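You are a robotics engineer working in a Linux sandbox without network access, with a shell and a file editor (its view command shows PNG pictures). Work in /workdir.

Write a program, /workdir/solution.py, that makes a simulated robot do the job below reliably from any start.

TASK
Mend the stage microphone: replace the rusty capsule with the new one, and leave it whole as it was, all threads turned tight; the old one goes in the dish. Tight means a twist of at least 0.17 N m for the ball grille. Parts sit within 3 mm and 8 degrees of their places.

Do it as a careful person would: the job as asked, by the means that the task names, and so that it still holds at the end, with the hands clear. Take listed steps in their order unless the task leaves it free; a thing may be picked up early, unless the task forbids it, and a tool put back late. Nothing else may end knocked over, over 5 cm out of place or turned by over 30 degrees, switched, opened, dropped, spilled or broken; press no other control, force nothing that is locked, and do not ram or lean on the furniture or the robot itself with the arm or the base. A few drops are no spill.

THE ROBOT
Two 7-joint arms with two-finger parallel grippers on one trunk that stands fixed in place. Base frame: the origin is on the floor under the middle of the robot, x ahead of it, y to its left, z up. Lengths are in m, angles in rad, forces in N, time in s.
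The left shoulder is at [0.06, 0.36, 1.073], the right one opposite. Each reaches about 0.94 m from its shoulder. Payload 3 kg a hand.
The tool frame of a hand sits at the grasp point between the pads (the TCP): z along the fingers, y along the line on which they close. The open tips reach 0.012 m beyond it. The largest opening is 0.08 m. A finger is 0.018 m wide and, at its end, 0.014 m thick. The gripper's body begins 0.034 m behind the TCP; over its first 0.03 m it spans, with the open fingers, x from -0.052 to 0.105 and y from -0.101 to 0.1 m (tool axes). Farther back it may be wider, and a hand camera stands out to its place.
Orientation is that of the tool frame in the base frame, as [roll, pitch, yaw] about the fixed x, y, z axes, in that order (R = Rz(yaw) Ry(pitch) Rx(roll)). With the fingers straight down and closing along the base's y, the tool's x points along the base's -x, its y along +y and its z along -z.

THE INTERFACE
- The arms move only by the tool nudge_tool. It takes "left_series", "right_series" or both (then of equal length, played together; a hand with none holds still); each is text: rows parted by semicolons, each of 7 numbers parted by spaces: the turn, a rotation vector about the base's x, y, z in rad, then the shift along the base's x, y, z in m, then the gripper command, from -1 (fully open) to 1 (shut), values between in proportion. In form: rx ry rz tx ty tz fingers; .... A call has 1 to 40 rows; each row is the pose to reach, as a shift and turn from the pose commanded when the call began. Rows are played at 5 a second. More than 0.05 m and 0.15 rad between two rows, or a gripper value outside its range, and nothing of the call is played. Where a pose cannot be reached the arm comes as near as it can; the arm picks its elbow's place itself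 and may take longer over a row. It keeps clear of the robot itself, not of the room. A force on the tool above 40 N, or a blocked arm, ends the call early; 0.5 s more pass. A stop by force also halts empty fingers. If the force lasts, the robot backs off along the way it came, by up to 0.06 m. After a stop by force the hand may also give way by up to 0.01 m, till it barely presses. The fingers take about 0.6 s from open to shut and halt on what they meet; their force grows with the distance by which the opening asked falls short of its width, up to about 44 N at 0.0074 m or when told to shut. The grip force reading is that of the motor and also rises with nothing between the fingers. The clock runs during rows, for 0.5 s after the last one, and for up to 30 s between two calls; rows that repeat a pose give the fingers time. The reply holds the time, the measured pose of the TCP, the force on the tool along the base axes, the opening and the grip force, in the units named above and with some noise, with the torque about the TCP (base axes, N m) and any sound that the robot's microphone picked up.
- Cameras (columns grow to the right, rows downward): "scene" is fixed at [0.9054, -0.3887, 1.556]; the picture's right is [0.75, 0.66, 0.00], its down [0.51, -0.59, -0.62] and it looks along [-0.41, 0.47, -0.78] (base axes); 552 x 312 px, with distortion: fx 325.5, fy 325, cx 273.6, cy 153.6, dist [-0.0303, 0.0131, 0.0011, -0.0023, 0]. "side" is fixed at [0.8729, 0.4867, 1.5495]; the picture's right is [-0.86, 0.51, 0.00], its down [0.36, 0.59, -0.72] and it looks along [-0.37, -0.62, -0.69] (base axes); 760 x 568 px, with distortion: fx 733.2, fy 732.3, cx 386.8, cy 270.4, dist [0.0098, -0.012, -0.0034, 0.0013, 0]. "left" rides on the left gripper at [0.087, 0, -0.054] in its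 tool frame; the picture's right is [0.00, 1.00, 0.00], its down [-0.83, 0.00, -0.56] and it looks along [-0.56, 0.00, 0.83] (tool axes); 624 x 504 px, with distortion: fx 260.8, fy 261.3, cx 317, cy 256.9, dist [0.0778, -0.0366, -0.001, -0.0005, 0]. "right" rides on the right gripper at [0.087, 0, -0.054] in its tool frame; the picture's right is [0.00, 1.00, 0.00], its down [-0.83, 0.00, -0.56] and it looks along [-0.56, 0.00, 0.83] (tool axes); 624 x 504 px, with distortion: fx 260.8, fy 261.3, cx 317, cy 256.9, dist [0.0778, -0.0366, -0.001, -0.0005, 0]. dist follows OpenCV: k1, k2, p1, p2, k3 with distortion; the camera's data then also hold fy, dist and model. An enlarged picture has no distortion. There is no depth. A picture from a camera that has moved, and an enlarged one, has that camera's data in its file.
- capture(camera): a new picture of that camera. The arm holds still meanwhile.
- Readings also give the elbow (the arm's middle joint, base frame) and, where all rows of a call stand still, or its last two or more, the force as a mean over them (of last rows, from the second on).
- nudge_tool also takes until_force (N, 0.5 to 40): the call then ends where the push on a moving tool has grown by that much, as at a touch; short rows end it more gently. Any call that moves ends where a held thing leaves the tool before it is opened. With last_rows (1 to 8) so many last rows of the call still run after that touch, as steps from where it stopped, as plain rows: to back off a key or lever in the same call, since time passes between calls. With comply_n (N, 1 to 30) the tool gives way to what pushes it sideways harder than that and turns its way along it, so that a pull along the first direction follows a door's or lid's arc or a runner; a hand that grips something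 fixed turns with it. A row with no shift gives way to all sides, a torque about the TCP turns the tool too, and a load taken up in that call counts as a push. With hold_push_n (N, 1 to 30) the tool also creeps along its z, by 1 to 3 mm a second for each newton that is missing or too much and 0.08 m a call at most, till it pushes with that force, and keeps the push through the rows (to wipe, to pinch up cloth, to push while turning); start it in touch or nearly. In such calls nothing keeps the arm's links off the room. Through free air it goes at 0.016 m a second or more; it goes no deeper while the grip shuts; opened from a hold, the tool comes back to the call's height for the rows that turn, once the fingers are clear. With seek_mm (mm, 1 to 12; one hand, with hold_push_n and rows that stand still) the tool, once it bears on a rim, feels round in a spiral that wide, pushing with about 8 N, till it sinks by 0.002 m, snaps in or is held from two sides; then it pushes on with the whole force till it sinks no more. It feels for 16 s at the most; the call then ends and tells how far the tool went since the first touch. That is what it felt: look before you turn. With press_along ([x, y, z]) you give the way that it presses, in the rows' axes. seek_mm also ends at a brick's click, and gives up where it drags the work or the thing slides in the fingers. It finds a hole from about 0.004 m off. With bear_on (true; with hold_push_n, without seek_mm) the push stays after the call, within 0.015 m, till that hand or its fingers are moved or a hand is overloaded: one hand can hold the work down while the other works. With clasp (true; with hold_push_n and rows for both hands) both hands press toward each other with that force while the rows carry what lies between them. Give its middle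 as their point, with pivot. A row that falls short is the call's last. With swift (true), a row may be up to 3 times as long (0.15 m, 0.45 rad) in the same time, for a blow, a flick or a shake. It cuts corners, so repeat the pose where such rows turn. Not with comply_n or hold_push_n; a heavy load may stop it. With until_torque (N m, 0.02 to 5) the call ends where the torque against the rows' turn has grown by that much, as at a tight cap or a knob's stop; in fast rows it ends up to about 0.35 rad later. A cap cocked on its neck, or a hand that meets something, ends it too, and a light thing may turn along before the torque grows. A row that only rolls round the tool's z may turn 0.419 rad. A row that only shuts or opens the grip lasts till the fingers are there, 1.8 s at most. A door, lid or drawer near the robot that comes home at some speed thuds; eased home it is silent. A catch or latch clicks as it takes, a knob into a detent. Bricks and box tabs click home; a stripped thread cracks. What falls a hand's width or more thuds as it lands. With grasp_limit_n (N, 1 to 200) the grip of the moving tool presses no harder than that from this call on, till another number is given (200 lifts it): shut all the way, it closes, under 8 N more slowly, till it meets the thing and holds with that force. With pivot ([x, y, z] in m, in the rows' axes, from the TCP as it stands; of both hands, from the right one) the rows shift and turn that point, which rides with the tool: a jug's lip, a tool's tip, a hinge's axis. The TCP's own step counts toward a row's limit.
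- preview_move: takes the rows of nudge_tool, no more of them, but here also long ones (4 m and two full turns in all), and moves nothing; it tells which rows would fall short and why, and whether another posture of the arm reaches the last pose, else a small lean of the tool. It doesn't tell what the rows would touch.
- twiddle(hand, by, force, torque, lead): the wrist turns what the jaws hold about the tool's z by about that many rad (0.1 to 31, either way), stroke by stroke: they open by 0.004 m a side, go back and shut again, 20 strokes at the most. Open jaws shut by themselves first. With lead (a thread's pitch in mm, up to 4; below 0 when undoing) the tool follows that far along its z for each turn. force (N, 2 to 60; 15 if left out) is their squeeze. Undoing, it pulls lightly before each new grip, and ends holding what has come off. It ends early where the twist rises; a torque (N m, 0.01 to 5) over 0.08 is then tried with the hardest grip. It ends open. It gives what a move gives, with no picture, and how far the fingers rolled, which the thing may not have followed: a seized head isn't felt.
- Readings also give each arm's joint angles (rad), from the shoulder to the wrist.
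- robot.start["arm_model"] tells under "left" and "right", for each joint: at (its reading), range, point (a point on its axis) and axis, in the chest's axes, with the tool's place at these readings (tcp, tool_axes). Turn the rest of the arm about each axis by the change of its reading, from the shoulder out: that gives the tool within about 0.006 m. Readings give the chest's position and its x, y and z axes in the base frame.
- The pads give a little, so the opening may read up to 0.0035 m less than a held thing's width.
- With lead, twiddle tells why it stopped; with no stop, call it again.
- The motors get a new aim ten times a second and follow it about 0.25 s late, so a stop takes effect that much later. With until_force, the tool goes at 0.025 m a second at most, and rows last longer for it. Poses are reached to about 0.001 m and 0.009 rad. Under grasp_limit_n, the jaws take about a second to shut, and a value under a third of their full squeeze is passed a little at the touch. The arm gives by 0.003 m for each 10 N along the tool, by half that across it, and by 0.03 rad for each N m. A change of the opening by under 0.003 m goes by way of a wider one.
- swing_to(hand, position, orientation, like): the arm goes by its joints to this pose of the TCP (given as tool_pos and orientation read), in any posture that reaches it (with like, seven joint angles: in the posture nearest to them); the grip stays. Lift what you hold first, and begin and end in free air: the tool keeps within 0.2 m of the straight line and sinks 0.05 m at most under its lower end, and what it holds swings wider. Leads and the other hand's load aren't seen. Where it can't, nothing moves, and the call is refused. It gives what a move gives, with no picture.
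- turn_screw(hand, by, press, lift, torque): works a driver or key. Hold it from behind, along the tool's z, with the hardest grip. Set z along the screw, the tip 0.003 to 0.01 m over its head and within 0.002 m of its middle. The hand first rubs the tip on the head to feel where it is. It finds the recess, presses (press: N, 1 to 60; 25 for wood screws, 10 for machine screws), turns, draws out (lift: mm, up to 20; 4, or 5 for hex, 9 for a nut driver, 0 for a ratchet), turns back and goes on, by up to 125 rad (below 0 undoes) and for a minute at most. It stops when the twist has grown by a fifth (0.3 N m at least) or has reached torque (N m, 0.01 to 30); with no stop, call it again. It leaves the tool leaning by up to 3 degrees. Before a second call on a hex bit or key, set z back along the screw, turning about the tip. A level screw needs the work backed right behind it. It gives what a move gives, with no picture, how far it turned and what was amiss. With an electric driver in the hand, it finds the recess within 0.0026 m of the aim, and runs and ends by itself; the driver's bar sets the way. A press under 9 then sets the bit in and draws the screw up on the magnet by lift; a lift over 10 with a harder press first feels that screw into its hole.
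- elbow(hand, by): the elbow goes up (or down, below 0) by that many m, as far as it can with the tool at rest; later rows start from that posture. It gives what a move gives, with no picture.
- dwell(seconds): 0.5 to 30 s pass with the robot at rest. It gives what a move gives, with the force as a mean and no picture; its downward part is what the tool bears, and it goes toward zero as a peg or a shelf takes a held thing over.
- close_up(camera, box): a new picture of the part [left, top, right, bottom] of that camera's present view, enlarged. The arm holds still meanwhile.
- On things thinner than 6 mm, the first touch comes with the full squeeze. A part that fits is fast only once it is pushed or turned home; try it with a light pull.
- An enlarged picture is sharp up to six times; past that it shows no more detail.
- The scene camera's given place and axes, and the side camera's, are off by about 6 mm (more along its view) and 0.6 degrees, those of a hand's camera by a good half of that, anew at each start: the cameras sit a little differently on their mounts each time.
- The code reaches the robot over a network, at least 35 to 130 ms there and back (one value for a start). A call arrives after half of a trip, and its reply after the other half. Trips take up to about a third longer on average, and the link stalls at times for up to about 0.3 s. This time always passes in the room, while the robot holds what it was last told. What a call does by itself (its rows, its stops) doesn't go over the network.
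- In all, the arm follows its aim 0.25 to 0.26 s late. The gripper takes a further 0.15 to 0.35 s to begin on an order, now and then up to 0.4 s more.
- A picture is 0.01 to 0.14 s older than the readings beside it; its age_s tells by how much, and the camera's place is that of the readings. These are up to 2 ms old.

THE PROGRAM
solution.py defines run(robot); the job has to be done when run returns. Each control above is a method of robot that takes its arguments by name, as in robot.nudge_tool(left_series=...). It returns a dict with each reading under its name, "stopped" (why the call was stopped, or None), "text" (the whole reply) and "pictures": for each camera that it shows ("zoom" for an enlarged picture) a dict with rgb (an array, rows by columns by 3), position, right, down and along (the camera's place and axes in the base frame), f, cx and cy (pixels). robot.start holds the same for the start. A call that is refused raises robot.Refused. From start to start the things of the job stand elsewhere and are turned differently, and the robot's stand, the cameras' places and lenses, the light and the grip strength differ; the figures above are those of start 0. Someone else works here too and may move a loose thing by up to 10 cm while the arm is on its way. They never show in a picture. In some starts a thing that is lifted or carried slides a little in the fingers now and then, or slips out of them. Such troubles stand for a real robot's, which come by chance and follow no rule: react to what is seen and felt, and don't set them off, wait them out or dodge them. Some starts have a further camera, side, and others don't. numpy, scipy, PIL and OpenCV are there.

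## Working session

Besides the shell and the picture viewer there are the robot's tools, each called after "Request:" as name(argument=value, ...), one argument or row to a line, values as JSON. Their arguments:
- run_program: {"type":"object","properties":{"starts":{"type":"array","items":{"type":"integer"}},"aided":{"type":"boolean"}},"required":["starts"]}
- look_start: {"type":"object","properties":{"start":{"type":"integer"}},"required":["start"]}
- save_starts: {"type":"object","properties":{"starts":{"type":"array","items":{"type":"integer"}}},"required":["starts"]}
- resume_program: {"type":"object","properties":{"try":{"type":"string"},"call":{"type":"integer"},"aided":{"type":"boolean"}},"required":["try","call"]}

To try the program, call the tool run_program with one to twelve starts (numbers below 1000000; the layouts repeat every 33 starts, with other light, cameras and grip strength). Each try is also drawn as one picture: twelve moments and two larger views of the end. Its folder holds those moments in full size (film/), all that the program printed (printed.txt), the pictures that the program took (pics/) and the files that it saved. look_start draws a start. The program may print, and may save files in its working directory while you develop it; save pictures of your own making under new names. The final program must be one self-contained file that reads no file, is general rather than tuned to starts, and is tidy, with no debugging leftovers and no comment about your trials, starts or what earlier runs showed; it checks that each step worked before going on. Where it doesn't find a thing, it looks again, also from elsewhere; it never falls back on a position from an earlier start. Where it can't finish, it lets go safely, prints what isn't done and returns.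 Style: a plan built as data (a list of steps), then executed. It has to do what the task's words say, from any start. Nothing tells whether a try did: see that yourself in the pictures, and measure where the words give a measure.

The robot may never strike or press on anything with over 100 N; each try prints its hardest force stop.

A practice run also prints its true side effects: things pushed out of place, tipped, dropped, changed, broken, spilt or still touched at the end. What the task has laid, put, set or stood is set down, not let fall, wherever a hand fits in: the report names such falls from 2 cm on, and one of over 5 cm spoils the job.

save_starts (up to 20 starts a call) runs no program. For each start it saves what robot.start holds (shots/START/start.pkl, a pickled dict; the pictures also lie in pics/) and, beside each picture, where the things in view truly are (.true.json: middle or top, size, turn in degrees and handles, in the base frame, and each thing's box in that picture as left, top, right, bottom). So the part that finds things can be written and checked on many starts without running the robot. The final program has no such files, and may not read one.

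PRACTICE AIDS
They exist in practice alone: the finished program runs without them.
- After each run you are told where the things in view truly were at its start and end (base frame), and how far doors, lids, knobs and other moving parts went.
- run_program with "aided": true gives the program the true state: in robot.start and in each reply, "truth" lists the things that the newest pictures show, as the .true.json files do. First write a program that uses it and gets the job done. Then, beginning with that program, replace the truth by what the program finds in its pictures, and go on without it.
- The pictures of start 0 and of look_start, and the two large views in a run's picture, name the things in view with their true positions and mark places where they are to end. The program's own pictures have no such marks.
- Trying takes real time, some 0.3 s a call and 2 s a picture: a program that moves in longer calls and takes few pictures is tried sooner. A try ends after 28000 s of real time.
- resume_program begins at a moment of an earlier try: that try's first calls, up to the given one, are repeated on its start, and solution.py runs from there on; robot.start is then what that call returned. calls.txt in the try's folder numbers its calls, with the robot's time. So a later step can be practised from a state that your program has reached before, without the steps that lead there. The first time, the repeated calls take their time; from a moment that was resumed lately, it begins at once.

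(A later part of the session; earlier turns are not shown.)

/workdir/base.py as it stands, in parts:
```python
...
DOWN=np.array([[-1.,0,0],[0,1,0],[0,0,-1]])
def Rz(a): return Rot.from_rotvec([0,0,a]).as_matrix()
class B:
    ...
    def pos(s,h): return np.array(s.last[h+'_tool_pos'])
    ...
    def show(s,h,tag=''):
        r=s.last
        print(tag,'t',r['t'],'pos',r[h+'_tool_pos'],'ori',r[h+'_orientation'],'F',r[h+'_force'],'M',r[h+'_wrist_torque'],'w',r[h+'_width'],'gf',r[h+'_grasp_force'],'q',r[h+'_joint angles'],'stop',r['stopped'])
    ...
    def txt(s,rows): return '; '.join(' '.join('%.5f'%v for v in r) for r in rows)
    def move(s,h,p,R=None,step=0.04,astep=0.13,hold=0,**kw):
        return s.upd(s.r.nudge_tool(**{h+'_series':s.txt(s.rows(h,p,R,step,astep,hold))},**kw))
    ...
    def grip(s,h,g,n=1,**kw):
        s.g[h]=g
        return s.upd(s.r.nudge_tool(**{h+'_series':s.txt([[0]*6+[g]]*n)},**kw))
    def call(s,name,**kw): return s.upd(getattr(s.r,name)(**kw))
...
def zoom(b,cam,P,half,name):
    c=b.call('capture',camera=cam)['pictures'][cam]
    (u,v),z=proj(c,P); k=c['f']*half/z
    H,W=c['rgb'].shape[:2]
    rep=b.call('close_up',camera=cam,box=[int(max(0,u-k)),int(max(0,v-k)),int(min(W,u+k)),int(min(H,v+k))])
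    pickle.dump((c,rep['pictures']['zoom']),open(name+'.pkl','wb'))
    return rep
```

Request:
run_program(
  starts=[0],
  aided=true,
)

```text
start 0: the program ran to its end; ended at 15 s after 17 calls; force stops 0; side effects: none; picture: runs/003_start0/film.png
truly, at the start (base frame, m): stage microphone handle middle [0.649, 0.092, 0.82], turned -50.0 degrees; new capsule middle [0.778, 0.054, 0.766], turned -133.0 degrees; ball grille middle [0.649, 0.092, 0.907], turned -50.0 degrees; scrap top [0.702, -0.112, 0.754], turned -97.0 degrees; marker middle [0.808, 0.298, 0.757], turned -86.0 degrees; drive middle [0.868, 0.39, 0.808], turned -90.0 degrees; charger switch middle [0.857, 0.236, 0.78], turned to -12.0 degrees (shut -12.0, open 12.0); drive middle [0.91, 0.39, 0.808], turned -90.0 degrees
truly, at the end (base frame, m): stage microphone handle middle [0.649, 0.092, 0.82], turned -50.0 degrees; new capsule middle [0.778, 0.054, 0.766], turned -133.0 degrees; ball grille middle [0.649, 0.092, 0.907], turned -50.0 degrees; scrap top [0.702, -0.112, 0.754], turned -97.0 degrees; marker middle [0.808, 0.298, 0.757], turned -86.0 degrees; charger switch middle [0.857, 0.236, 0.78], turned to -12.0 degrees (shut -12.0, open 12.0); battery middle [0.86, 0.133, 0.757], turned -82.0 degrees; second spring contact middle [0.885, 0.19, 0.776], slid to -0.0 (shut 0.0, open 0.004); battery middle [0.85, 0.1, 0.757], turned -104.0 degrees; battery charger middle [0.893, 0.21, 0.765], turned -90.0 degrees; drive middle [0.868, 0.39, 0.808], turned -90.0 degrees; dish middle [0.702, -0.112, 0.761], turned -97.0 degrees; tin lid middle [0.85, -0.04, 0.778], turned -90.0 degrees; battery middle [0.901, 0.051, 0.757], turned -66.0 degrees; drive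 middle [0.91, 0.39, 0.808], turned -90.0 degrees; drive rack middle [0.91, 0.39, 0.765], turned -90.0 degrees
truly, parts that move: charger switch turns from -12 (shut) to 12 (open) degrees: -12 at the start, -12 to -12 on the way, -12 at the end; second spring contact slides from 0 (shut) to 4 (open) mm: -0 at the start, -0 to -0 on the way, -0 at the end
 0.054, 0.766], 'size': [0.024, 0.024, 0.033], 'yaw': -133.0, 'tilt': 0, 'foot_top_z': [0.75, 0.783]}, {'name': 'ball grille', 'centre': [0.649, 0.092, 0.907], 'size': [0.051, 0.051, 0.054], 'yaw': -50.0, 'tilt': 0, 'foot_top_z': [0.88, 0.934]}, {'name': 'scrap', 'top': [0.702, -0.112, 0.754], 'size': [0.094, 0.114], 'yaw': -97.0}, {'name': 'battery', 'centre': [0.85, 0.1, 0.757], 'size': [0.014, 0.014, 0.05], 'yaw': -104.0, 'tilt': 90, 'foot_top_z': [0.749, 0.765]}, {'name': 'dish', 'centre': [0.702, -0.112, 0.761], 'size': [0.1, 0.12, 0.022], 'yaw': -97.0, 'tilt': 0, 'foot_top_z': [0.75, 0.772]}, {'name': 'battery', 'centre': [0.86, 0.133, 0.757], 'size': [0.014, 0.014, 0.05], 'yaw': -82.0, 'tilt': 90, 'foot_top_z': [0.749, 0.765]}, {'name': 'tin lid', 'centre': [0.85, -0.04, 0.778], 'size': [0.082, 0.081, 0.01], 'yaw': -90.0, 'tilt': 0, 'foot_top_z': [0.773, 0.783]}, {'name': 'charger switch', 'centre': [0.857, 0.236, 0.78], 'handles': [[0.863, 0.236, 0.785]], 'moves': 'turns', 'axis': [0.0, 1.0, 0.0], 'pivot': [0.858, 0.236, 0.777], 'now': -12.0, 'shut_open': [-12.0, 12.0]}, {'name': 'second spring contact', 'centre': [0.885, 0.19, 0.776], 'moves': 'slides', 'axis': [-1.0, 0.0, 0.0], 'now': -0.0, 'shut_open': [0.0, 0.004]}, {'name': 'pick tin', 'centre': [0.85, -0.04, 0.765], 'size': [0.076, 0.076, 0.03], 'yaw': -90.0, 'tilt': 0, 'foot_top_z': [0.75, 0.78]}, {'name': 'battery', 'centre': [0.901, 0.051, 0.757], 'size':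 [0.014, 0.014, 0.05], 'yaw': -66.0, 'tilt': 90, 'foot_top_z': [0.749, 0.765]}, {'name': 'marker', 'centre': [0.808, 0.298, 0.757], 'size': [0.133, 0.017, 0.015], 'yaw': -86.0, 'tilt': 11, 'foot_top_z': [0.748, 0.766]}, {'name': 'battery charger', 'centre': [0.893, 0.21, 0.765], 'size': [0.08, 0.115, 0.03], 'yaw': -90.0, 'tilt': 0, 'foot_top_z': [0.75, 0.78]}, {'name': 'guitar pick', 'centre': [0.819, -0.119, 0.751], 'size': [0.024, 0.029, 0.001], 'yaw': -90.0, 'tilt': 0, 'foot_top_z': [0.75, 0.751]}, {'name': 'battery', 'centre': [0.954, 0.092, 0.757], 'size': [0.014, 0.014, 0.05], 'yaw': -28.0, 'tilt': 90, 'foot_top_z': [0.749, 0.765]}], 'pictures': {}}
every row is in reach
 t 13.2 pos [0.6494, 0.2904, 1.0077] ori [3.129, -1.068, -1.558] F [-0.1, -0.3, -0.6] M [-0.01, 0.0, 0.03] w 0.0801 gf 0.1 q [-0.113, 0.34, -0.052, 1.936, 1.096, 1.375, 0.876] stop None
 t 14.9 pos [0.649, 0.2135, 0.8571] ori [-3.136, -1.075, -1.574] F [0.4, -0.6, 0.0] M [0.01, 0.04, 0.02] w 0.0801 gf 0.1 q [-0.038, 0.607, 0.038, 1.93, 1.253, 1.154, 0.668] stop None
```

```bash
cd /workdir/runs/003_start0 && ls . pics; cut -c1-1500 printed.txt; cat calls.txt | cut -c1-200
```

```text
.:
calls.txt
film
film.png
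pics
printed.txt
solution.py
z1.pkl
z2.pkl
z3.pkl
z4.pkl

pics:
000_left.json
000_left.png
000_right.json
000_right.png
000_scene.json
000_scene.png
000_side.json
000_side.png
004_right.json
004_right.png
005_zoom.json
005_zoom.png
009_right.json
009_right.png
010_zoom.json
010_zoom.png
016_left.json
016_left.png
017_zoom.json
017_zoom.png
018_left.json
018_left.png
019_zoom.json
019_zoom.png
[{'name': 'stage microphone handle', 'centre': [0.649, 0.092, 0.82], 'size': [0.116, 0.116, 0.139], 'yaw': -50.0, 'tilt': 0, 'foot_top_z': [0.75, 0.889]}, {'name': 'new capsule', 'centre': [0.778, 0.054, 0.766], 'size': [0.024, 0.024, 0.033], 'yaw': -133.0, 'tilt': 0, 'foot_top_z': [0.75, 0.783]}, {'name': 'ball grille', 'centre': [0.649, 0.092, 0.907], 'size': [0.051, 0.051, 0.054], 'yaw': -50.0, 'tilt': 0, 'foot_top_z': [0.88, 0.934]}, {'name': 'scrap', 'top': [0.702, -0.112, 0.754], 'size': [0.094, 0.114], 'yaw': -97.0}, {'name': 'marker', 'centre': [0.808, 0.298, 0.757], 'size': [0.133, 0.017, 0.015], 'yaw': -86.0, 'tilt': 11, 'foot_top_z': [0.748, 0.766]}, {'name': 'drive', 'centre': [0.868, 0.39, 0.808], 'size': [0.07, 0.01, 0.1], 'yaw': -90.0, 'tilt': 0, 'foot_top_z': [0.758, 0.858]}, {'name': 'charger switch', 'centre': [0.857, 0.236, 0.78], 'handles': [[0.863, 0.236, 0.785]], 'moves': 'turns', 'axis': [0.0, 1.0, 0.0], 'pivot': [0.858, 0.236, 0.777], 'now': -12.0, 'shut_open': [-12.0, 12.0]}, {'name': 'drive', 'centre': [0.91, 0.39, 0.808], 'size': [0.07, 0.01, 0.1], 'yaw': -90.0, 'tilt': 0, 'foot_top_z': [0.758, 0.858]}]
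['Refused', 'start']
t: 3.3
left_tool_pos: [0.6133, 0.2953, 1.1273]
left_orientation: [-3.141, 0.0, 3.141]
left_force: [0.1, 0.9, -0.7]
left_wrist_torque: [0.0, -0.04, -0.01]
left_width: 0.0801
left_grasp_force: 0.0
left_joint angles: [0.033, -0.007, 0.082, 1.93, 0.0, 1.218, 0.115]
left_elbow: [0.1381, 0.3487, 1.3902]
right_tool_pos: [0.751, 0.0189, 1.032]
right_orientation: [3.141, 0.0, -3.142]
right_force: [0.1, -0.4, -0.7]
right_wrist_torque: [0.0, 0.02, 0.0]
right_width: 0.08
right_grasp_force: 0.0
right_joint angles: [0.468, 1.082, 0.12, 0.471, -0.106, 1.59, 0.522]
right_elbow: [0.3379, -0.2075, 1.1493]
right hand out of reach, approached as far as the arm can: row 9 (row 9: the arm is stretched; short by 0.007 m and 0.0 rad)
right joints allow a turn about the tool's z of: [1.571, -4.189]
chest position: [0.0, 0.0002, 1.0729]
chest axes: [[1.0, 0.0, 0.0], [0.0, 1.0, 0.0], [0.0, 0.0, 1.0]] ['stopped', 'text', 't', 'left_tool_pos', 'left_orientation', 'left_force', 'left_wrist_torque', 'left_width', 'left_grasp_force', 'left_joint angles', 'left_elbow', 'right_tool_pos', 'right_orientation', 'right_force', 'right_wrist_torque', 'right_width', 'right_grasp_force', 'right_joint angles', 'right_elbow', 'right hand out of reach, approached as far as the arm can', "right joints allow a turn about the tool's z of", 'chest position', 'chest axes', 'truth', 'pictures'] []
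 t 5.4 pos [0.7604, 0.0346, 0.9458] ori [3.14, 0.005, -2.801] F [0.3, -0.4, -0.2] M [0.01, 0.02, 0.01] w 0.08 gf 0.1 q [0.489, 1.19, 0.086, 0.496, -0.079, 1.452, 0.187] stop None
8.32 times; it has an f, cx and cy of its own ['stopped', 'text', '8.32 times; it has an f, cx and cy of its own', 'truth', 'pictures'] {'position': array([0.6781, 0.0049, 0.9996]), 'right': array([-0.3347,  0.9424,  0.0014]), 'down': array([0.7769, 0.2751, 0.5662]), 'along': array([ 0.5332,  0.1906, -0.8243]), 'f': 2170.2, 'cx': 208.3, 'cy': 601.3, 'age_s': 0.028, 'rgb': (503, 624, 3)}
{'stopped': None, 'text': 'every row is in reach', 'every row is in reach': '', 'truth': [{'name': 'stage microphone handle', 'centre': [0.649, 0.092, 0.82], 'size': [0.116, 0.116, 0.139], 'yaw': -50.0, 'tilt': 0, 'foot_top_z': [0.75, 0.889]}, {'name': 'new capsule', 'centre': [0.778, 0.054, 0.766], 'size': [0.024, 0.024, 0.033], 'yaw': -133.0, 'tilt': 0, 'foot_top_z': [0.75, 0.783]}, {'name': 'ball grille', 'centre': [0.649, 0.092, 0.907], 'size': [0.051, 0.051, 0.054], 'yaw': -50.0, 'tilt': 0, 'foot_top_z': [0.88, 0.934]}, {'name': 'scrap', 'top': [0.702, -0.112, 0.754], 'size': [0.094, 0.114], 'yaw': -97.0}, {'name': 'battery', 'centre': [0.85, 0.1, 0.757], 'size': [0.014, 0.014, 0.05], 'yaw': -104.0, 'tilt': 90, 'foot_top_z': [0.749, 0.765]}, {'name': 'dish', 'centre': [0.702, -0.112, 0.761], 'size': [0.1, 0.12, 0.022], 'yaw': -97.0, 'tilt': 0, 'foot_top_z': [0.75, 0.772]}, {'name': 'battery', 'centre': [0.86, 0.133, 0.757], 'size': [0.014, 0.014, 0.05], 'yaw': -82.0, 'tilt': 90, 'foot_top_z': [0.749, 0.765]}, {'name': 'tin lid', 'centre': [0.85, -0.04, 0.778], 'size': [0.082, 0.081, 0.01], 'yaw': -90.0, 'tilt': 0, 'foot_top_z': [0.773, 0.783]}, {'name': 'charger switch', 'centre': [0.857, 0.236, 0.78], 'handles':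 [[0.863, 0.236, 0.785]], 'moves': 'turns', 'axis': [0.0, 1.0, 0.0], 'pivot': [0.858, 0.236, 0.777], 'now': -12.0, 'shut_open': [-12.0, 12.0]}, {'name': 'second spring contact', 'centre': [0.885, 0.19, 0.776], 'moves': 'slides', 'axis': [-1.0, 0.0, 0.0], 'now': -
every row is in reach
 t 13.2 pos [0.6494, 0.2904, 1.0077] ori [3.129, -1.068, -1.558] F [-0.1, -0.3, -0.6] M [-0.01, 0.0, 0.03] w 0.0801 gf 0.1 q [-0.113, 0.34, -0.052, 1.936, 1.096, 1.375, 0.876] stop None
 t 14.9 pos [0.649, 0.2135, 0.8571] ori [-3.136, -1.075, -1.574] F [0.4, -0.6, 0.0] M [0.01, 0.04, 0.02] w 0.0801 gf 0.1 q [-0.038, 0.607, 0.038, 1.93, 1.253, 1.154, 0.668] stop None
1 3.3 s nudge_tool
2 5.4 s nudge_tool
3 5.5 s capture
4 5.5 s close_up
5 6.3 s nudge_tool
6 7.8 s nudge_tool
7 9.5 s nudge_tool
8 9.6 s capture
9 9.6 s close_up
10 9.7 s preview_move
11 9.7 s preview_move
12 13.2 s nudge_tool
13 14.9 s nudge_tool
14 15.0 s capture
15 15.0 s close_up
16 15.1 s capture
17 15.1 s close_up
```

View /workdir/runs/003_start0/film.png

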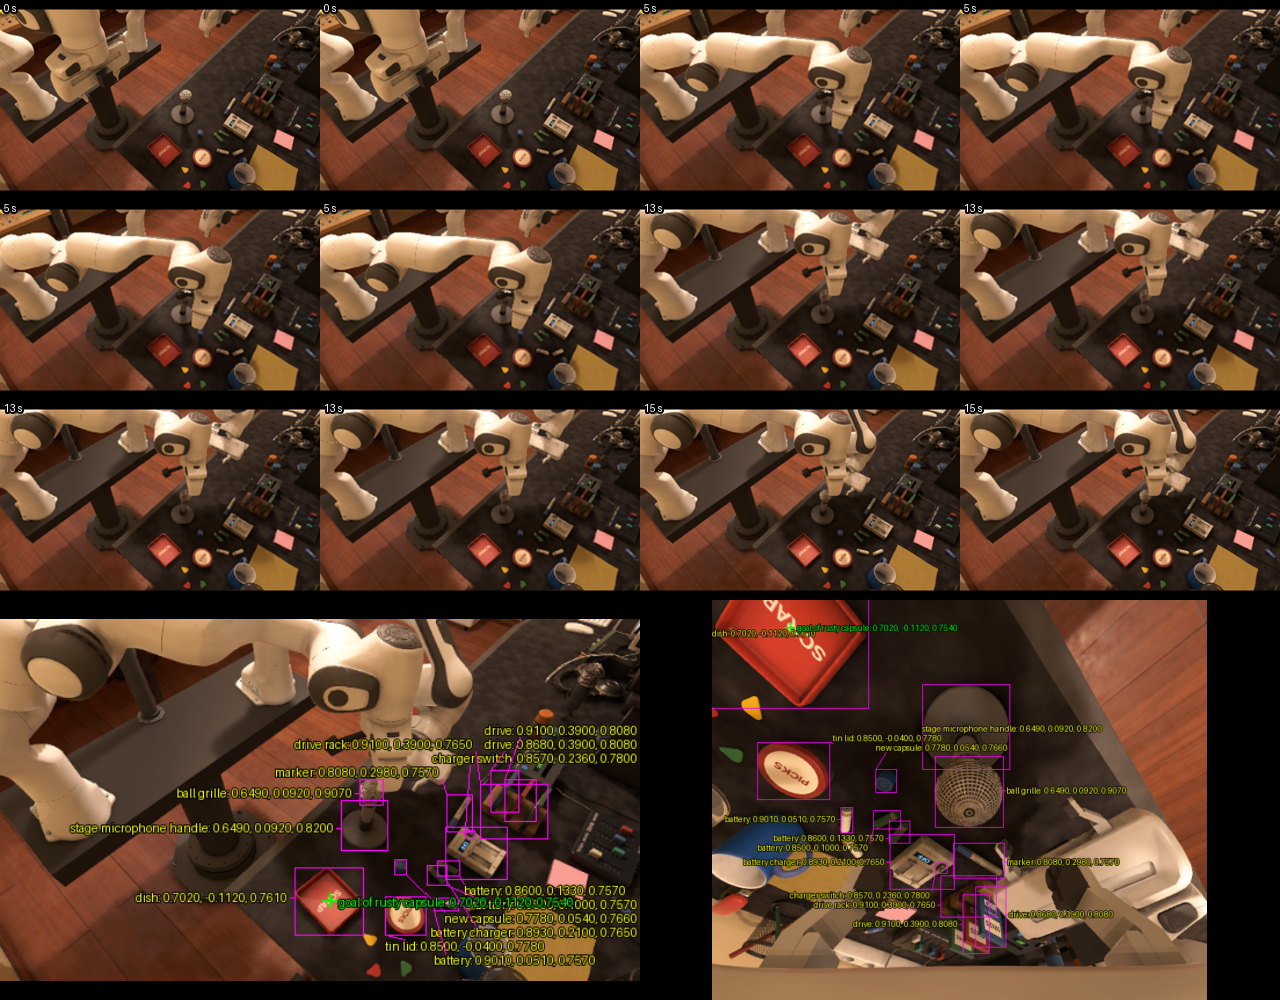

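```bash
cd /workdir && cat > mont.py <<'E'
import sys
from PIL import Image
out=sys.argv[1]; cols=int(sys.argv[2]); sc=float(sys.argv[3]); fs=sys.argv[4:]
ims=[Image.open(f).convert('RGB') for f in fs]
ims=[i.resize((int(i.width*sc),int(i.height*sc))) for i in ims]
w=max(i.width for i in ims); h=max(i.height for i in ims)
M=Image.new('RGB',(w*cols,h*((len(ims)+cols-1)//cols)))
for k,i in enumerate(ims): M.paste(i,((k%cols)*w,(k//cols)*h))
M.save(out)
E
cd runs/003_start0/pics && python3 /workdir/mont.py /workdir/v/a.png 3 1 004_right.png 005_zoom.png 010_zoom.png 016_left.png 017_zoom.png 019_zoom.png
```

```text
(no output)
```

View /workdir/v/a.png

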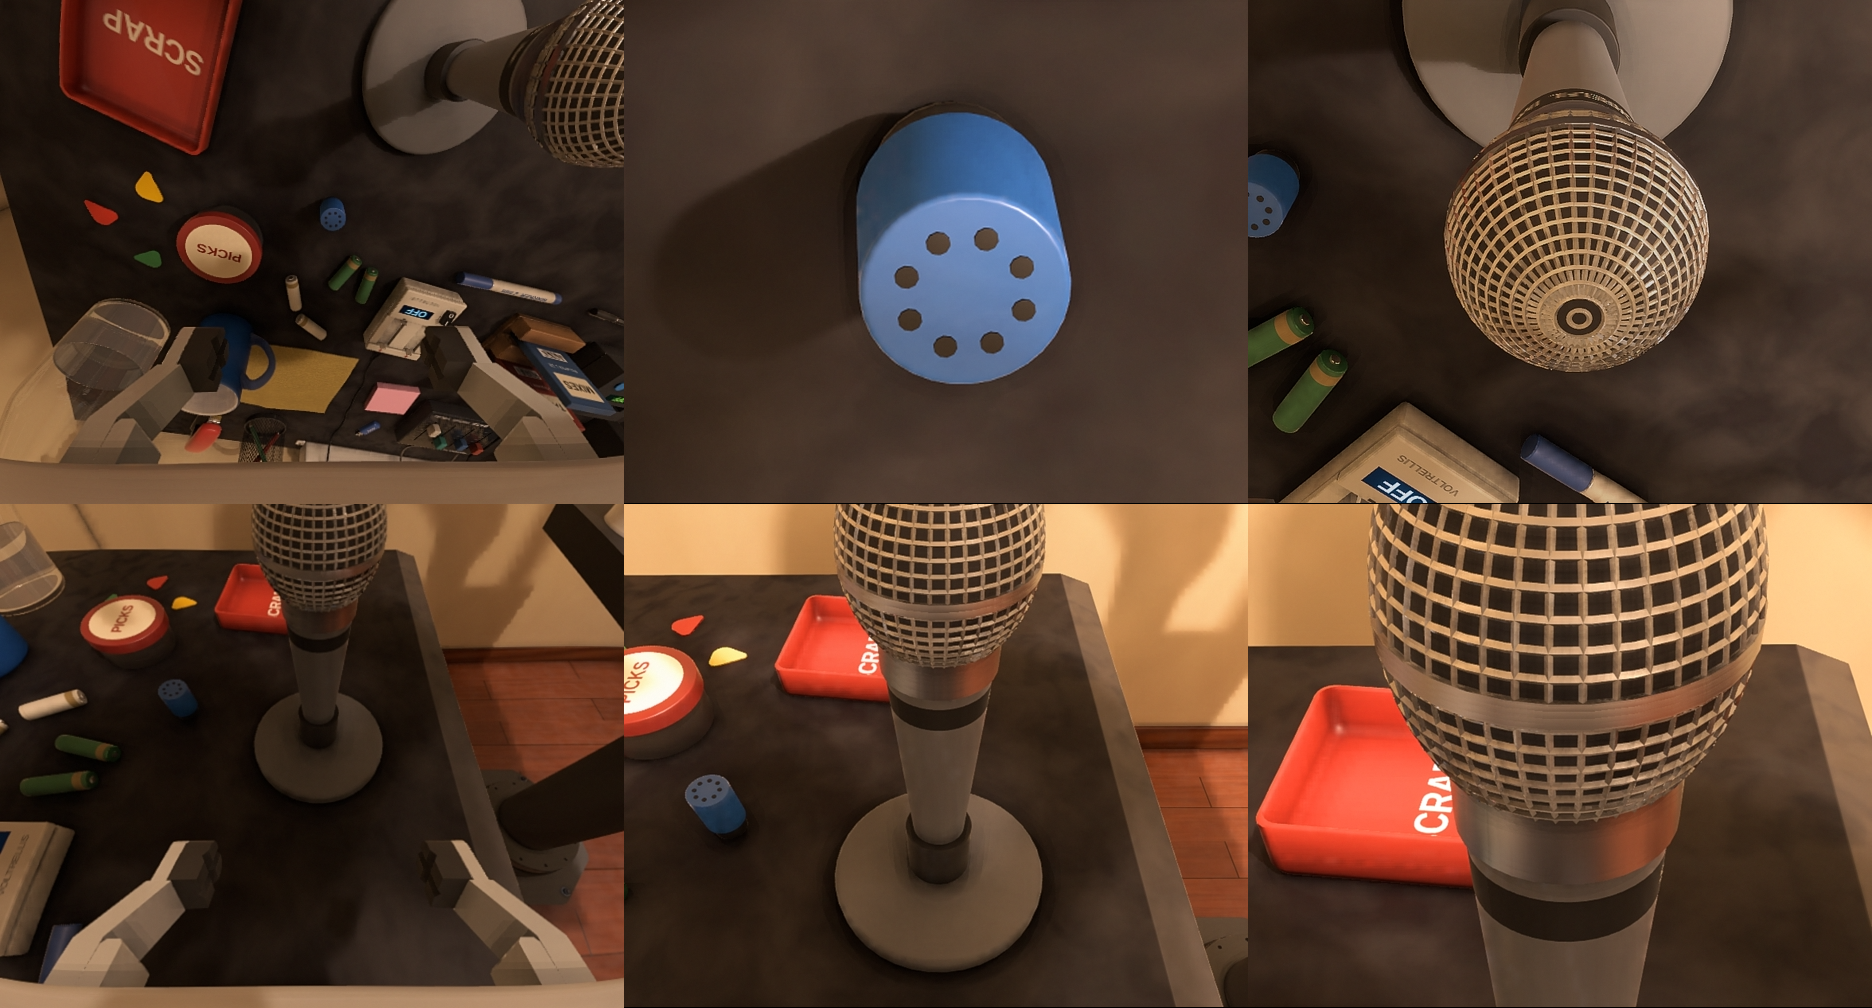

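```bash
cd /workdir && cat >> base.py <<'E'
def tr(b,*names):
    for n in names or ('stage microphone handle','ball grille'):
        t=b.T.get(n)
        if t: print('      ',n,t.get('centre'),t.get('yaw'),t.get('tilt'),t.get('foot_top_z'),t.get('size'))
def extra(rep):
    skip=('t:','left_','right_','chest')
    print('   >>',' | '.join(l for l in rep['text'].split('\n') if not l.startswith(skip)))
E
cat > e2.py <<'E'
def run(robot):
    b=B(robot); h='left'
    g=np.array(b.T['ball grille']['centre'])
    b.move(h,g+[0,0,0.1],DOWN)
    extra(b.move(h,g+[0,0,0.0],DOWN,step=0.02,hold=2)); b.show(h)
    extra(b.grip(h,1,grasp_limit_n=25)); b.show(h)
    extra(b.call('dwell',seconds=1)); b.show(h)
    for i in range(8):
        a=0.05 if i<4 else 0.3
        rows=[[0,0,a*k/3,0,0,0,1] for k in (1,2,3,3,3,3)]
        extra(b.call('nudge_tool',left_series=b.txt(rows))); b.show(h)
        b.call('capture',camera='scene'); tr(b)
    for i in range(5):
        extra(b.call('twiddle',hand=h,by=-4,force=20,lead=-1.5)); b.show(h)
        b.call('capture',camera='scene'); tr(b)
        if 'come off' in b.last['text'] or 'came off' in b.last['text']: break
E
cat base.py e2.py > solution.py
```

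```text
(no output)
```

Request:
run_program(
  starts=[0],
  aided=true,
)

```text
start 0: the program ran to its end; ended at 151 s after 30 calls; force stops 0; side effects: sm grille is still touched; picture: runs/004_start0/film.png
truly, at the start (base frame, m): stage microphone handle middle [0.649, 0.092, 0.82], turned -50.0 degrees; new capsule middle [0.778, 0.054, 0.766], turned -133.0 degrees; ball grille middle [0.649, 0.092, 0.907], turned -50.0 degrees; scrap top [0.702, -0.112, 0.754], turned -97.0 degrees; marker middle [0.808, 0.298, 0.757], turned -86.0 degrees; drive middle [0.868, 0.39, 0.808], turned -90.0 degrees; charger switch middle [0.857, 0.236, 0.78], turned to -12.0 degrees (shut -12.0, open 12.0); drive middle [0.91, 0.39, 0.808], turned -90.0 degrees
truly, at the end (base frame, m): stage microphone handle middle [0.648, 0.089, 0.82], turned -45.0 degrees; new capsule middle [0.778, 0.054, 0.766], turned -133.0 degrees; ball grille middle [0.647, 0.089, 0.915], turned 45.0 degrees; scrap top [0.702, -0.112, 0.754], turned -97.0 degrees; battery middle [0.85, 0.1, 0.757], turned -104.0 degrees; dish middle [0.702, -0.112, 0.761], turned -97.0 degrees; battery middle [0.86, 0.133, 0.757], turned -82.0 degrees; tin lid middle [0.85, -0.04, 0.778], turned -90.0 degrees; pick tin middle [0.85, -0.04, 0.765], turned -90.0 degrees; charger switch middle [0.857, 0.236, 0.78], turned to -12.0 degrees (shut -12.0, open 12.0); battery middle [0.901, 0.051, 0.757], turned -66.0 degrees; marker middle [0.808, 0.298, 0.757], turned -86.0 degrees; battery charger middle [0.893, 0.21, 0.765], turned -90.0 degrees; guitar pick middle [0.819, -0.119, 0.751], turned -90.0 degrees; battery middle [0.954, 0.092, 0.757], turned -28.0 degrees; guitar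 pick middle [0.863, -0.165, 0.751], turned -40.0 degrees
truly, parts that move: charger switch turns from -12 (shut) to 12 (open) degrees: -12 at the start, -12 to -12 on the way, -12 at the end
5.934, -0.698]
 t 22.2 pos [0.6478, 0.0906, 0.9069] ori [3.14, 0.0, -1.743] F [-2.6, -2.0, 0.5] M [0.01, 0.01, -0.02] w 0.0499 gf 25.4 q [0.478, 0.487, -0.052, 1.829, 0.035, 0.827, 1.805] stop None
       stage microphone handle [0.648, 0.089, 0.82] -45.0 0 [0.75, 0.889] [0.116, 0.116, 0.139]
       ball grille [0.648, 0.089, 0.907] 20.0 0 [0.88, 0.934] [0.051, 0.051, 0.054]
   >> fingers rolled: -3.997 | strokes: 3
 t 56.2 pos [0.6475, 0.0894, 0.9073] ori [3.136, 0.0, 2.25] F [-0.9, 0.7, 0.1] M [0.02, 0.02, -0.01] w 0.075 gf 0.1 q [0.255, 0.494, 0.194, 1.829, -0.131, 0.829, -0.377] stop None
       stage microphone handle [0.648, 0.089, 0.82] -45.0 0 [0.75, 0.889] [0.116, 0.116, 0.139]
       ball grille [0.648, 0.089, 0.908] -111.0 0 [0.881, 0.935] [0.051, 0.051, 0.054]
   >> fingers rolled: -3.997 | strokes: 3
 t 82.2 pos [0.6472, 0.0895, 0.908] ori [3.134, 0.004, 3.094] F [0.7, -0.3, -0.7] M [0.02, 0.03, 0.01] w 0.0751 gf 0.1 q [0.375, 0.485, 0.063, 1.831, -0.051, 0.827, 0.417] stop None
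       stage microphone handle [0.648, 0.089, 0.82] -45.0 0 [0.75, 0.889] [0.116, 0.116, 0.139]
       ball grille [0.648, 0.089, 0.908] 118.0 0 [0.882, 0.935] [0.051, 0.051, 0.054]
   >> fingers rolled: -3.997 | strokes: 3
 t 107.8 pos [0.6476, 0.0893, 0.9088] ori [3.129, 0.009, -2.344] F [-0.4, 0.2, 0.0] M [0.01, 0.0, -0.02] w 0.0749 gf 0.0 q [0.693, 0.506, -0.286, 1.819, 0.168, 0.85, 1.126] stop None
       stage microphone handle [0.648, 0.089, 0.82] -45.0 0 [0.75, 0.889] [0.116, 0.116, 0.139]
       ball grille [0.648, 0.089, 0.909] -13.0 0 [0.882, 0.936] [0.051, 0.051, 0.054]
   >> fingers rolled: -3.997 | strokes: 2
 t 130.1 pos [0.6476, 0.0893, 0.9094] ori [3.131, 0.016, -1.51] F [0.3, 0.5, 0.0] M [0.02, 0.0, 0.0] w 0.0757 gf 0.1 q [0.77, 0.522, -0.374, 1.808, 0.229, 0.871, 1.923] stop None
       stage microphone handle [0.648, 0.089, 0.82] -45.0 0 [0.75, 0.889] [0.116, 0.116, 0.139]
       ball grille [0.648, 0.089, 0.91] -146.0 0 [0.883, 0.936] [0.051, 0.051, 0.054]
   >> fingers rolled: -3.334 | strokes: 2 | stopped: it has come off its thread and is still held
 t 151.1 pos [0.6471, 0.0892, 0.9147] ori [3.133, 0.014, -1.333] F [0.3, 0.4, 0.5] M [0.0, 0.02, 0.02] w 0.0499 gf 20.7 q [0.82, 0.524, -0.433, 1.806, 0.267, 0.885, 2.073] stop it has come off its thread and is still held
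       stage microphone handle [0.648, 0.089, 0.82] -45.0 0 [0.75, 0.889] [0.116, 0.116, 0.139]
       ball grille [0.647, 0.089, 0.915] 45.0 0 [0.888, 0.942] [0.051, 0.051, 0.054]
```

```bash
cd /workdir/runs/004_start0 && head -40 printed.txt | cut -c1-220
```

```text
   >> left joints allow a turn about the tool's z of: [4.538, -2.094]
 t 3.7 pos [0.6477, 0.0894, 0.9067] ori [-3.141, 0.0, 3.141] F [0.1, 0.7, 0.1] M [-0.02, 0.0, -0.01] w 0.0801 gf 0.0 q [0.26, 0.496, 0.188, 1.827, -0.12, 0.829, 0.508] stop None
   >> left joints allow a turn about the tool's z of: [4.538, -2.094]
 t 5.9 pos [0.6479, 0.0913, 0.9065] ori [3.14, 0.0, -3.14] F [-0.6, 3.5, 0.3] M [-0.03, -0.01, -0.01] w 0.0508 gf 26.2 q [0.258, 0.494, 0.187, 1.829, -0.12, 0.831, 0.506] stop None
   >> 
 t 7.4 pos [0.6479, 0.0913, 0.9065] ori [3.14, -0.002, -3.14] F [-0.8, 3.4, 0.6] M [-0.01, 0.01, -0.02] w 0.0508 gf 26.2 q [0.258, 0.494, 0.187, 1.829, -0.12, 0.831, 0.508] stop None
   >> left joints allow a turn about the tool's z of: [4.712, -2.094]
 t 9.2 pos [0.6489, 0.0912, 0.9066] ori [3.14, 0.0, -3.098] F [-1.2, 4.6, -0.1] M [0.04, -0.02, -0.08] w 0.0509 gf 25.2 q [0.265, 0.496, 0.18, 1.826, -0.117, 0.831, 0.546] stop None
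       stage microphone handle [0.649, 0.092, 0.82] -50.0 0 [0.75, 0.889] [0.116, 0.116, 0.139]
       ball grille [0.649, 0.091, 0.907] -50.0 0 [0.88, 0.934] [0.051, 0.051, 0.054]
   >> left joints allow a turn about the tool's z of: [4.712, -2.094]
 t 11.0 pos [0.649, 0.0915, 0.9065] ori [3.14, -0.004, -3.047] F [0.1, 2.6, -0.9] M [0.03, 0.0, -0.06] w 0.0501 gf 23.0 q [0.272, 0.497, 0.171, 1.822, -0.108, 0.834, 0.59] stop None
       stage microphone handle [0.649, 0.092, 0.82] -50.0 0 [0.75, 0.889] [0.116, 0.116, 0.139]
       ball grille [0.649, 0.092, 0.907] -50.0 0 [0.88, 0.934] [0.051, 0.051, 0.054]
   >> left joints allow a turn about the tool's z of: [4.712, -1.571]
 t 13.3 pos [0.6491, 0.0915, 0.9065] ori [-3.14, -0.003, -2.997] F [-0.3, 4.0, -0.1] M [0.01, -0.04, -0.04] w 0.05 gf 26.7 q [0.278, 0.496, 0.162, 1.824, -0.101, 0.831, 0.635] stop None
       stage microphone handle [0.649, 0.092, 0.82] -50.0 0 [0.75, 0.889] [0.116, 0.116, 0.139]
       ball grille [0.649, 0.092, 0.907] -50.0 0 [0.88, 0.934] [0.051, 0.051, 0.054]
   >> left joints allow a turn about the tool's z of: [4.712, -1.92]
 t 15.1 pos [0.6489, 0.0913, 0.9065] ori [-3.141, -0.005, -2.955] F [-1.6, 2.6, 0.0] M [0.05, 0.01, -0.22] w 0.0499 gf 26.1 q [0.286, 0.496, 0.155, 1.822, -0.096, 0.834, 0.674] stop None
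       stage microphone handle [0.648, 0.091, 0.82] -49.0 0 [0.75, 0.889] [0.116, 0.116, 0.139]
       ball grille [0.648, 0.091, 0.907] -49.0 0 [0.88, 0.934] [0.051, 0.051, 0.054]
   >> left joints allow a turn about the tool's z of: [5.061, -1.222]
 t 16.9 pos [0.6485, 0.0899, 0.9064] ori [3.14, -0.002, -2.646] F [-2.7, -0.4, -0.2] M [-0.01, 0.0, -0.13] w 0.0499 gf 25.4 q [0.337, 0.492, 0.101, 1.824, -0.065, 0.829, 0.967] stop None
       stage microphone handle [0.648, 0.089, 0.82] -45.0 0 [0.75, 0.889] [0.116, 0.116, 0.139]
       ball grille [0.648, 0.089, 0.907] -32.0 0 [0.88, 0.934] [0.051, 0.051, 0.054]
   >> left joints allow a turn about the tool's z of: [5.411, -1.396]
 t 18.6 pos [0.6483, 0.0902, 0.9064] ori [3.14, -0.002, -2.346] F [-3.3, -1.0, -0.2] M [0.02, -0.1, 0.02] w 0.0499 gf 25.0 q [0.384, 0.49, 0.051, 1.826, -0.031, 0.829, 1.244] stop None
       stage microphone handle [0.648, 0.089, 0.82] -45.0 0 [0.75, 0.889] [0.116, 0.116, 0.139]
       ball grille [0.648, 0.089, 0.907] -15.0 0 [0.88, 0.934] [0.051, 0.051, 0.054]
   >> left joints allow a turn about the tool's z of: [5.76, -1.047]
 t 20.4 pos [0.6481, 0.0904, 0.9065] ori [3.14, -0.002, -2.042] F [-2.8, -0.9, 0.2] M [0.02, -0.02, -0.04] w 0.0499 gf 25.7 q [0.431, 0.489, -0.002, 1.827, 0.002, 0.827, 1.527] stop None
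       stage microphone handle [0.648, 0.089, 0.82] -45.0 0 [0.75, 0.889] [0.116, 0.116, 0.139]
       ball grille [0.648, 0.089, 0.907] 3.0 0 [0.88, 0.934] [0.051, 0.051, 0.054]
   >> left joints allow a turn about the tool's z of: [5.934, -0.698]
 t 22.2 pos [0.6478, 0.0906, 0.9069] ori [3.14, 0.0, -1.743] F [-2.6, -2.0, 0.5] M [0.01, 0.01, -0.02] w 0.0499 gf 25.4 q [0.478, 0.487, -0.052, 1.829, 0.035, 0.827, 1.805] stop None
       stage microphone handle [0.648, 0.089, 0.82] -45.0 0 [0.75, 0.889] [0.116, 0.116, 0.139]
       ball grille [0.648, 0.089, 0.907] 20.0 0 [0.88, 0.934] [0.051, 0.051, 0.054]
   >> fingers rolled: -3.997 | strokes: 3
 t 56.2 pos [0.6475, 0.0894, 0.9073] ori [3.136, 0.0, 2.25] F [-0.9, 0.7, 0.1] M [0.02, 0.02, -0.01] w 0.075 gf 0.1 q [0.255, 0.494, 0.194, 1.829, -0.131, 0.829, -0.377] stop None
```

```bash
cd /workdir && tail -3 runs/004_start0/calls.txt && cat > e3.py <<'E'
def run(robot):
    b=B(robot); h='left'; b.g[h]=1
    p=b.pos(h)
    extra(b.move(h,p+[0,0,0.05],None,step=0.005,hold=3)); b.show(h)
    extra(b.call('dwell',seconds=2)); b.show(h)
    b.move(h,p+[0,0,0.08],None,step=0.02,hold=3)
    q=np.array([0.60,0.25,0.99])
    b.move(h,q,DOWN,hold=3)
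    b.move(h,[0.60,0.25,0.80],DOWN,hold=3); b.show(h)
    extra(b.move(h,[0.60,0.25,0.77],DOWN,step=0.002,until_force=3)); b.show(h)
    b.grip(h,-1)
    b.move(h,q,DOWN,hold=3)
    extra(b.call('dwell',seconds=2)); b.show(h)
    m=np.array([0.648,0.089,0.90])
    b.move(h,m+[0,0,0.09],DOWN,hold=3)
    b.move(h,m+[0,0,0.035],DOWN,hold=3)
    zoom(b,h,m,0.03,'z1'); tr(b,*b.T)
    R=Rot.from_rotvec([0,-1.0,0]).as_matrix()@Rz(np.pi)@DOWN
    R=Rot.from_rotvec([0,-0.7,0]).as_matrix()@DOWN
    b.move(h,m+[-0.02,0,0.05],R,hold=3); b.show(h)
    zoom(b,h,m,0.03,'z2')
    b.move(h,m+[0,0,0.05],DOWN,hold=3)
    c=np.array(b.T['rusty capsule']['centre'])
    b.move(h,c+[0,0,0.010],DOWN,step=0.01,hold=3)
    extra(b.grip(h,1,grasp_limit_n=20)); b.show(h)
    for k in range(6):
        extra(b.move(h,c+[0,0,0.012+0.002*k],DOWN,step=0.001,hold=3)); b.show(h)
    b.move(h,c+[0,0,0.08],DOWN,step=0.01,hold=3)
    zoom(b,h,b.pos(h),0.03,'z3'); tr(b,'rusty capsule','stage microphone handle')
    zoom(b,'side',b.pos(h)-[0,0,0.04],0.07,'z4')
    zoom(b,'right',b.pos(h)-[0,0,0.04],0.07,'z5')
    zoom(b,h,m-[0,0,0.01],0.025,'z6')
E
cat base.py e3.py > solution.py
```

```text
28 130.2 s capture
29 151.1 s twiddle
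30 151.2 s capture
```

Request:
resume_program(
  try="004_start0",
  call=29,
  aided=true,
)

```text
start 0: the program crashed; ended at 183 s after 17 calls; force stops 0; side effects: none; picture: runs/005_start0/film.png
truly, at the start (base frame, m): stage microphone handle middle [0.649, 0.092, 0.82], turned -50.0 degrees; new capsule middle [0.778, 0.054, 0.766], turned -133.0 degrees; ball grille middle [0.649, 0.092, 0.907], turned -50.0 degrees; scrap top [0.702, -0.112, 0.754], turned -97.0 degrees; marker middle [0.808, 0.298, 0.757], turned -86.0 degrees; drive middle [0.868, 0.39, 0.808], turned -90.0 degrees; charger switch middle [0.857, 0.236, 0.78], turned to -12.0 degrees (shut -12.0, open 12.0); drive middle [0.91, 0.39, 0.808], turned -90.0 degrees
truly, at the end (base frame, m): stage microphone handle middle [0.648, 0.089, 0.82], turned -45.0 degrees; new capsule middle [0.778, 0.054, 0.766], turned -133.0 degrees; foam liner middle [0.648, 0.09, 0.904], turned -45.0 degrees; ball grille middle [0.599, 0.248, 0.777], turned -59.0 degrees; scrap top [0.702, -0.112, 0.754], turned -97.0 degrees; battery middle [0.85, 0.1, 0.757], turned -104.0 degrees; dish middle [0.702, -0.112, 0.761], turned -97.0 degrees; battery middle [0.86, 0.133, 0.757], turned -82.0 degrees; tin lid middle [0.85, -0.04, 0.778], turned -90.0 degrees; pick tin middle [0.85, -0.04, 0.765], turned -90.0 degrees; charger switch middle [0.857, 0.236, 0.78], turned to -12.0 degrees (shut -12.0, open 12.0); second spring contact middle [0.885, 0.19, 0.776], slid to -0.0 (shut 0.0, open 0.004); battery middle [0.901, 0.051, 0.757], turned -66.0 degrees; marker middle [0.808, 0.298, 0.757], turned -86.0 degrees; battery charger middle [0.893, 0.21, 0.765], turned -90.0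 degrees; guitar pick middle [0.819, -0.119, 0.751], turned -90.0 degrees
truly, parts that move: charger switch turns from -12 (shut) to 12 (open) degrees: -12 at the start, -12 to -12 on the way, -12 at the end; copy button slides from 0 (shut) to 2 (open) mm: -0 at the start, -0 to -0 on the way, -0 at the end; second spring contact slides from 0 (shut) to 4 (open) mm: -0 at the start, -0 to -0 on the way, -0 at the end
168.1 pos [0.5994, 0.2486, 0.7762] ori [3.14, 0.0, -3.14] F [1.1, 0.3, 0.8] M [0.02, -0.02, -0.04] w 0.0496 gf 26.5 q [0.557, 0.572, -0.316, 2.173, 0.393, 0.45, -0.068] stop stopped in row 14 (left hand): the force on the tool changed by as much as was asked; the commanded pose now lies on the row's line, as far along as the tool got
   >> 
 t 174.1 pos [0.5975, 0.2486, 0.9908] ori [3.14, 0.004, -3.14] F [-0.3, -0.2, 0.6] M [-0.07, 0.01, -0.02] w 0.0797 gf 0.1 q [0.67, 0.106, -0.473, 2.169, 0.061, 0.874, 0.164] stop None
       stage microphone handle [0.648, 0.089, 0.82] -45.0 0 [0.75, 0.889] [0.116, 0.116, 0.139]
       new capsule [0.778, 0.054, 0.766] -133.0 0 [0.75, 0.783] [0.024, 0.024, 0.033]
       ball grille [0.599, 0.248, 0.777] -59.0 0 [0.75, 0.803] [0.051, 0.051, 0.054]
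       scrap None -97.0 None None [0.094, 0.114]
       battery [0.901, 0.051, 0.757] -66.0 90 [0.749, 0.765] [0.014, 0.014, 0.05]
       dish [0.702, -0.112, 0.761] -97.0 0 [0.75, 0.772] [0.1, 0.12, 0.022]
       tin lid [0.85, -0.04, 0.778] -90.0 0 [0.773, 0.783] [0.082, 0.081, 0.01]
       pick tin [0.85, -0.04, 0.765] -90.0 0 [0.75, 0.78] [0.076, 0.076, 0.03]
       charger switch [0.857, 0.236, 0.78] None None None None
       marker [0.808, 0.298, 0.757] -86.0 11 [0.748, 0.766] [0.133, 0.017, 0.015]
       battery charger [0.893, 0.21, 0.765] -90.0 0 [0.75, 0.78] [0.08, 0.115, 0.03]
       guitar pick [0.819, -0.119, 0.751] -90.0 0 [0.75, 0.751] [0.024, 0.029, 0.001]
       drive [0.952, 0.39, 0.808] -90.0 0 [0.758, 0.858] [0.07, 0.01, 0.1]
       pen [0.809, 0.504, 0.754] -93.0 27 [0.746, 0.761] [0.144, 0.012, 0.01]
       drive rack [0.91, 0.39, 0.765] -90.0 0 [0.75, 0.78] [0.09, 0.14, 0.03]
       copy button [0.875, 0.512, 0.805] None None None None
       foam liner [0.648, 0.09, 0.904] -45.0 0 [0.889, 0.918] [0.03, 0.03, 0.029]
       second spring contact [0.885, 0.19, 0.776] None None None None
 t 180.3 pos [0.6289, 0.088, 0.95] ori [3.136, 0.697, 3.138] F [0.4, -0.3, 1.0] M [-0.04, -0.02, 0.0] w 0.0797 gf 0.1 q [1.382, 0.471, -0.965, 2.29, -0.323, -0.04, 0.918] stop None
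Traceback (most recent call last):
  File "solution.py", line 73, in run
    c=np.array(b.T['rusty capsule']['centre'])
               ~~~^^^^^^^^^^^^^^^^^
KeyError: 'rusty capsule'
```

```bash
cd /workdir/runs/005_start0 && head -8 printed.txt | cut -c1-220; ls pics/*.png; python3 /workdir/mont.py /workdir/v/a.png 2 1 $(ls pics/*.png | tail -4)
```

```text
   >> left joints allow a turn about the tool's z of: [6.283, 0.0]
 t 154.5 pos [0.6472, 0.0895, 0.9643] ori [3.133, 0.014, -1.334] F [0.1, -0.1, -0.5] M [0.01, 0.02, 0.01] w 0.0496 gf 25.7 q [0.894, 0.464, -0.522, 1.777, 0.265, 0.986, 2.075] stop None
   >> 
 t 157.0 pos [0.6472, 0.0896, 0.9643] ori [3.133, 0.014, -1.334] F [-0.1, 0.6, -0.8] M [0.0, -0.01, 0.03] w 0.0496 gf 26.2 q [0.894, 0.464, -0.522, 1.777, 0.265, 0.986, 2.075] stop None
 t 164.8 pos [0.6008, 0.2519, 0.7993] ori [3.14, 0.0, -3.14] F [0.2, 0.5, -0.1] M [-0.03, 0.01, 0.0] w 0.0496 gf 25.4 q [0.578, 0.518, -0.351, 2.189, 0.365, 0.49, -0.054] stop None
   >> left joints allow a turn about the tool's z of: [4.538, -2.618] | stopped in row 14 (left hand): the force on the tool changed by as much as was asked; the commanded pose now lies on the row's line, as far along as
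 t 168.1 pos [0.5994, 0.2486, 0.7762] ori [3.14, 0.0, -3.14] F [1.1, 0.3, 0.8] M [0.02, -0.02, -0.04] w 0.0496 gf 26.5 q [0.557, 0.572, -0.316, 2.173, 0.393, 0.45, -0.068] stop stopped in row 14 (left hand): the force on
   >> 
pics/053_left.png
pics/054_zoom.png
pics/056_left.png
pics/057_zoom.png
```

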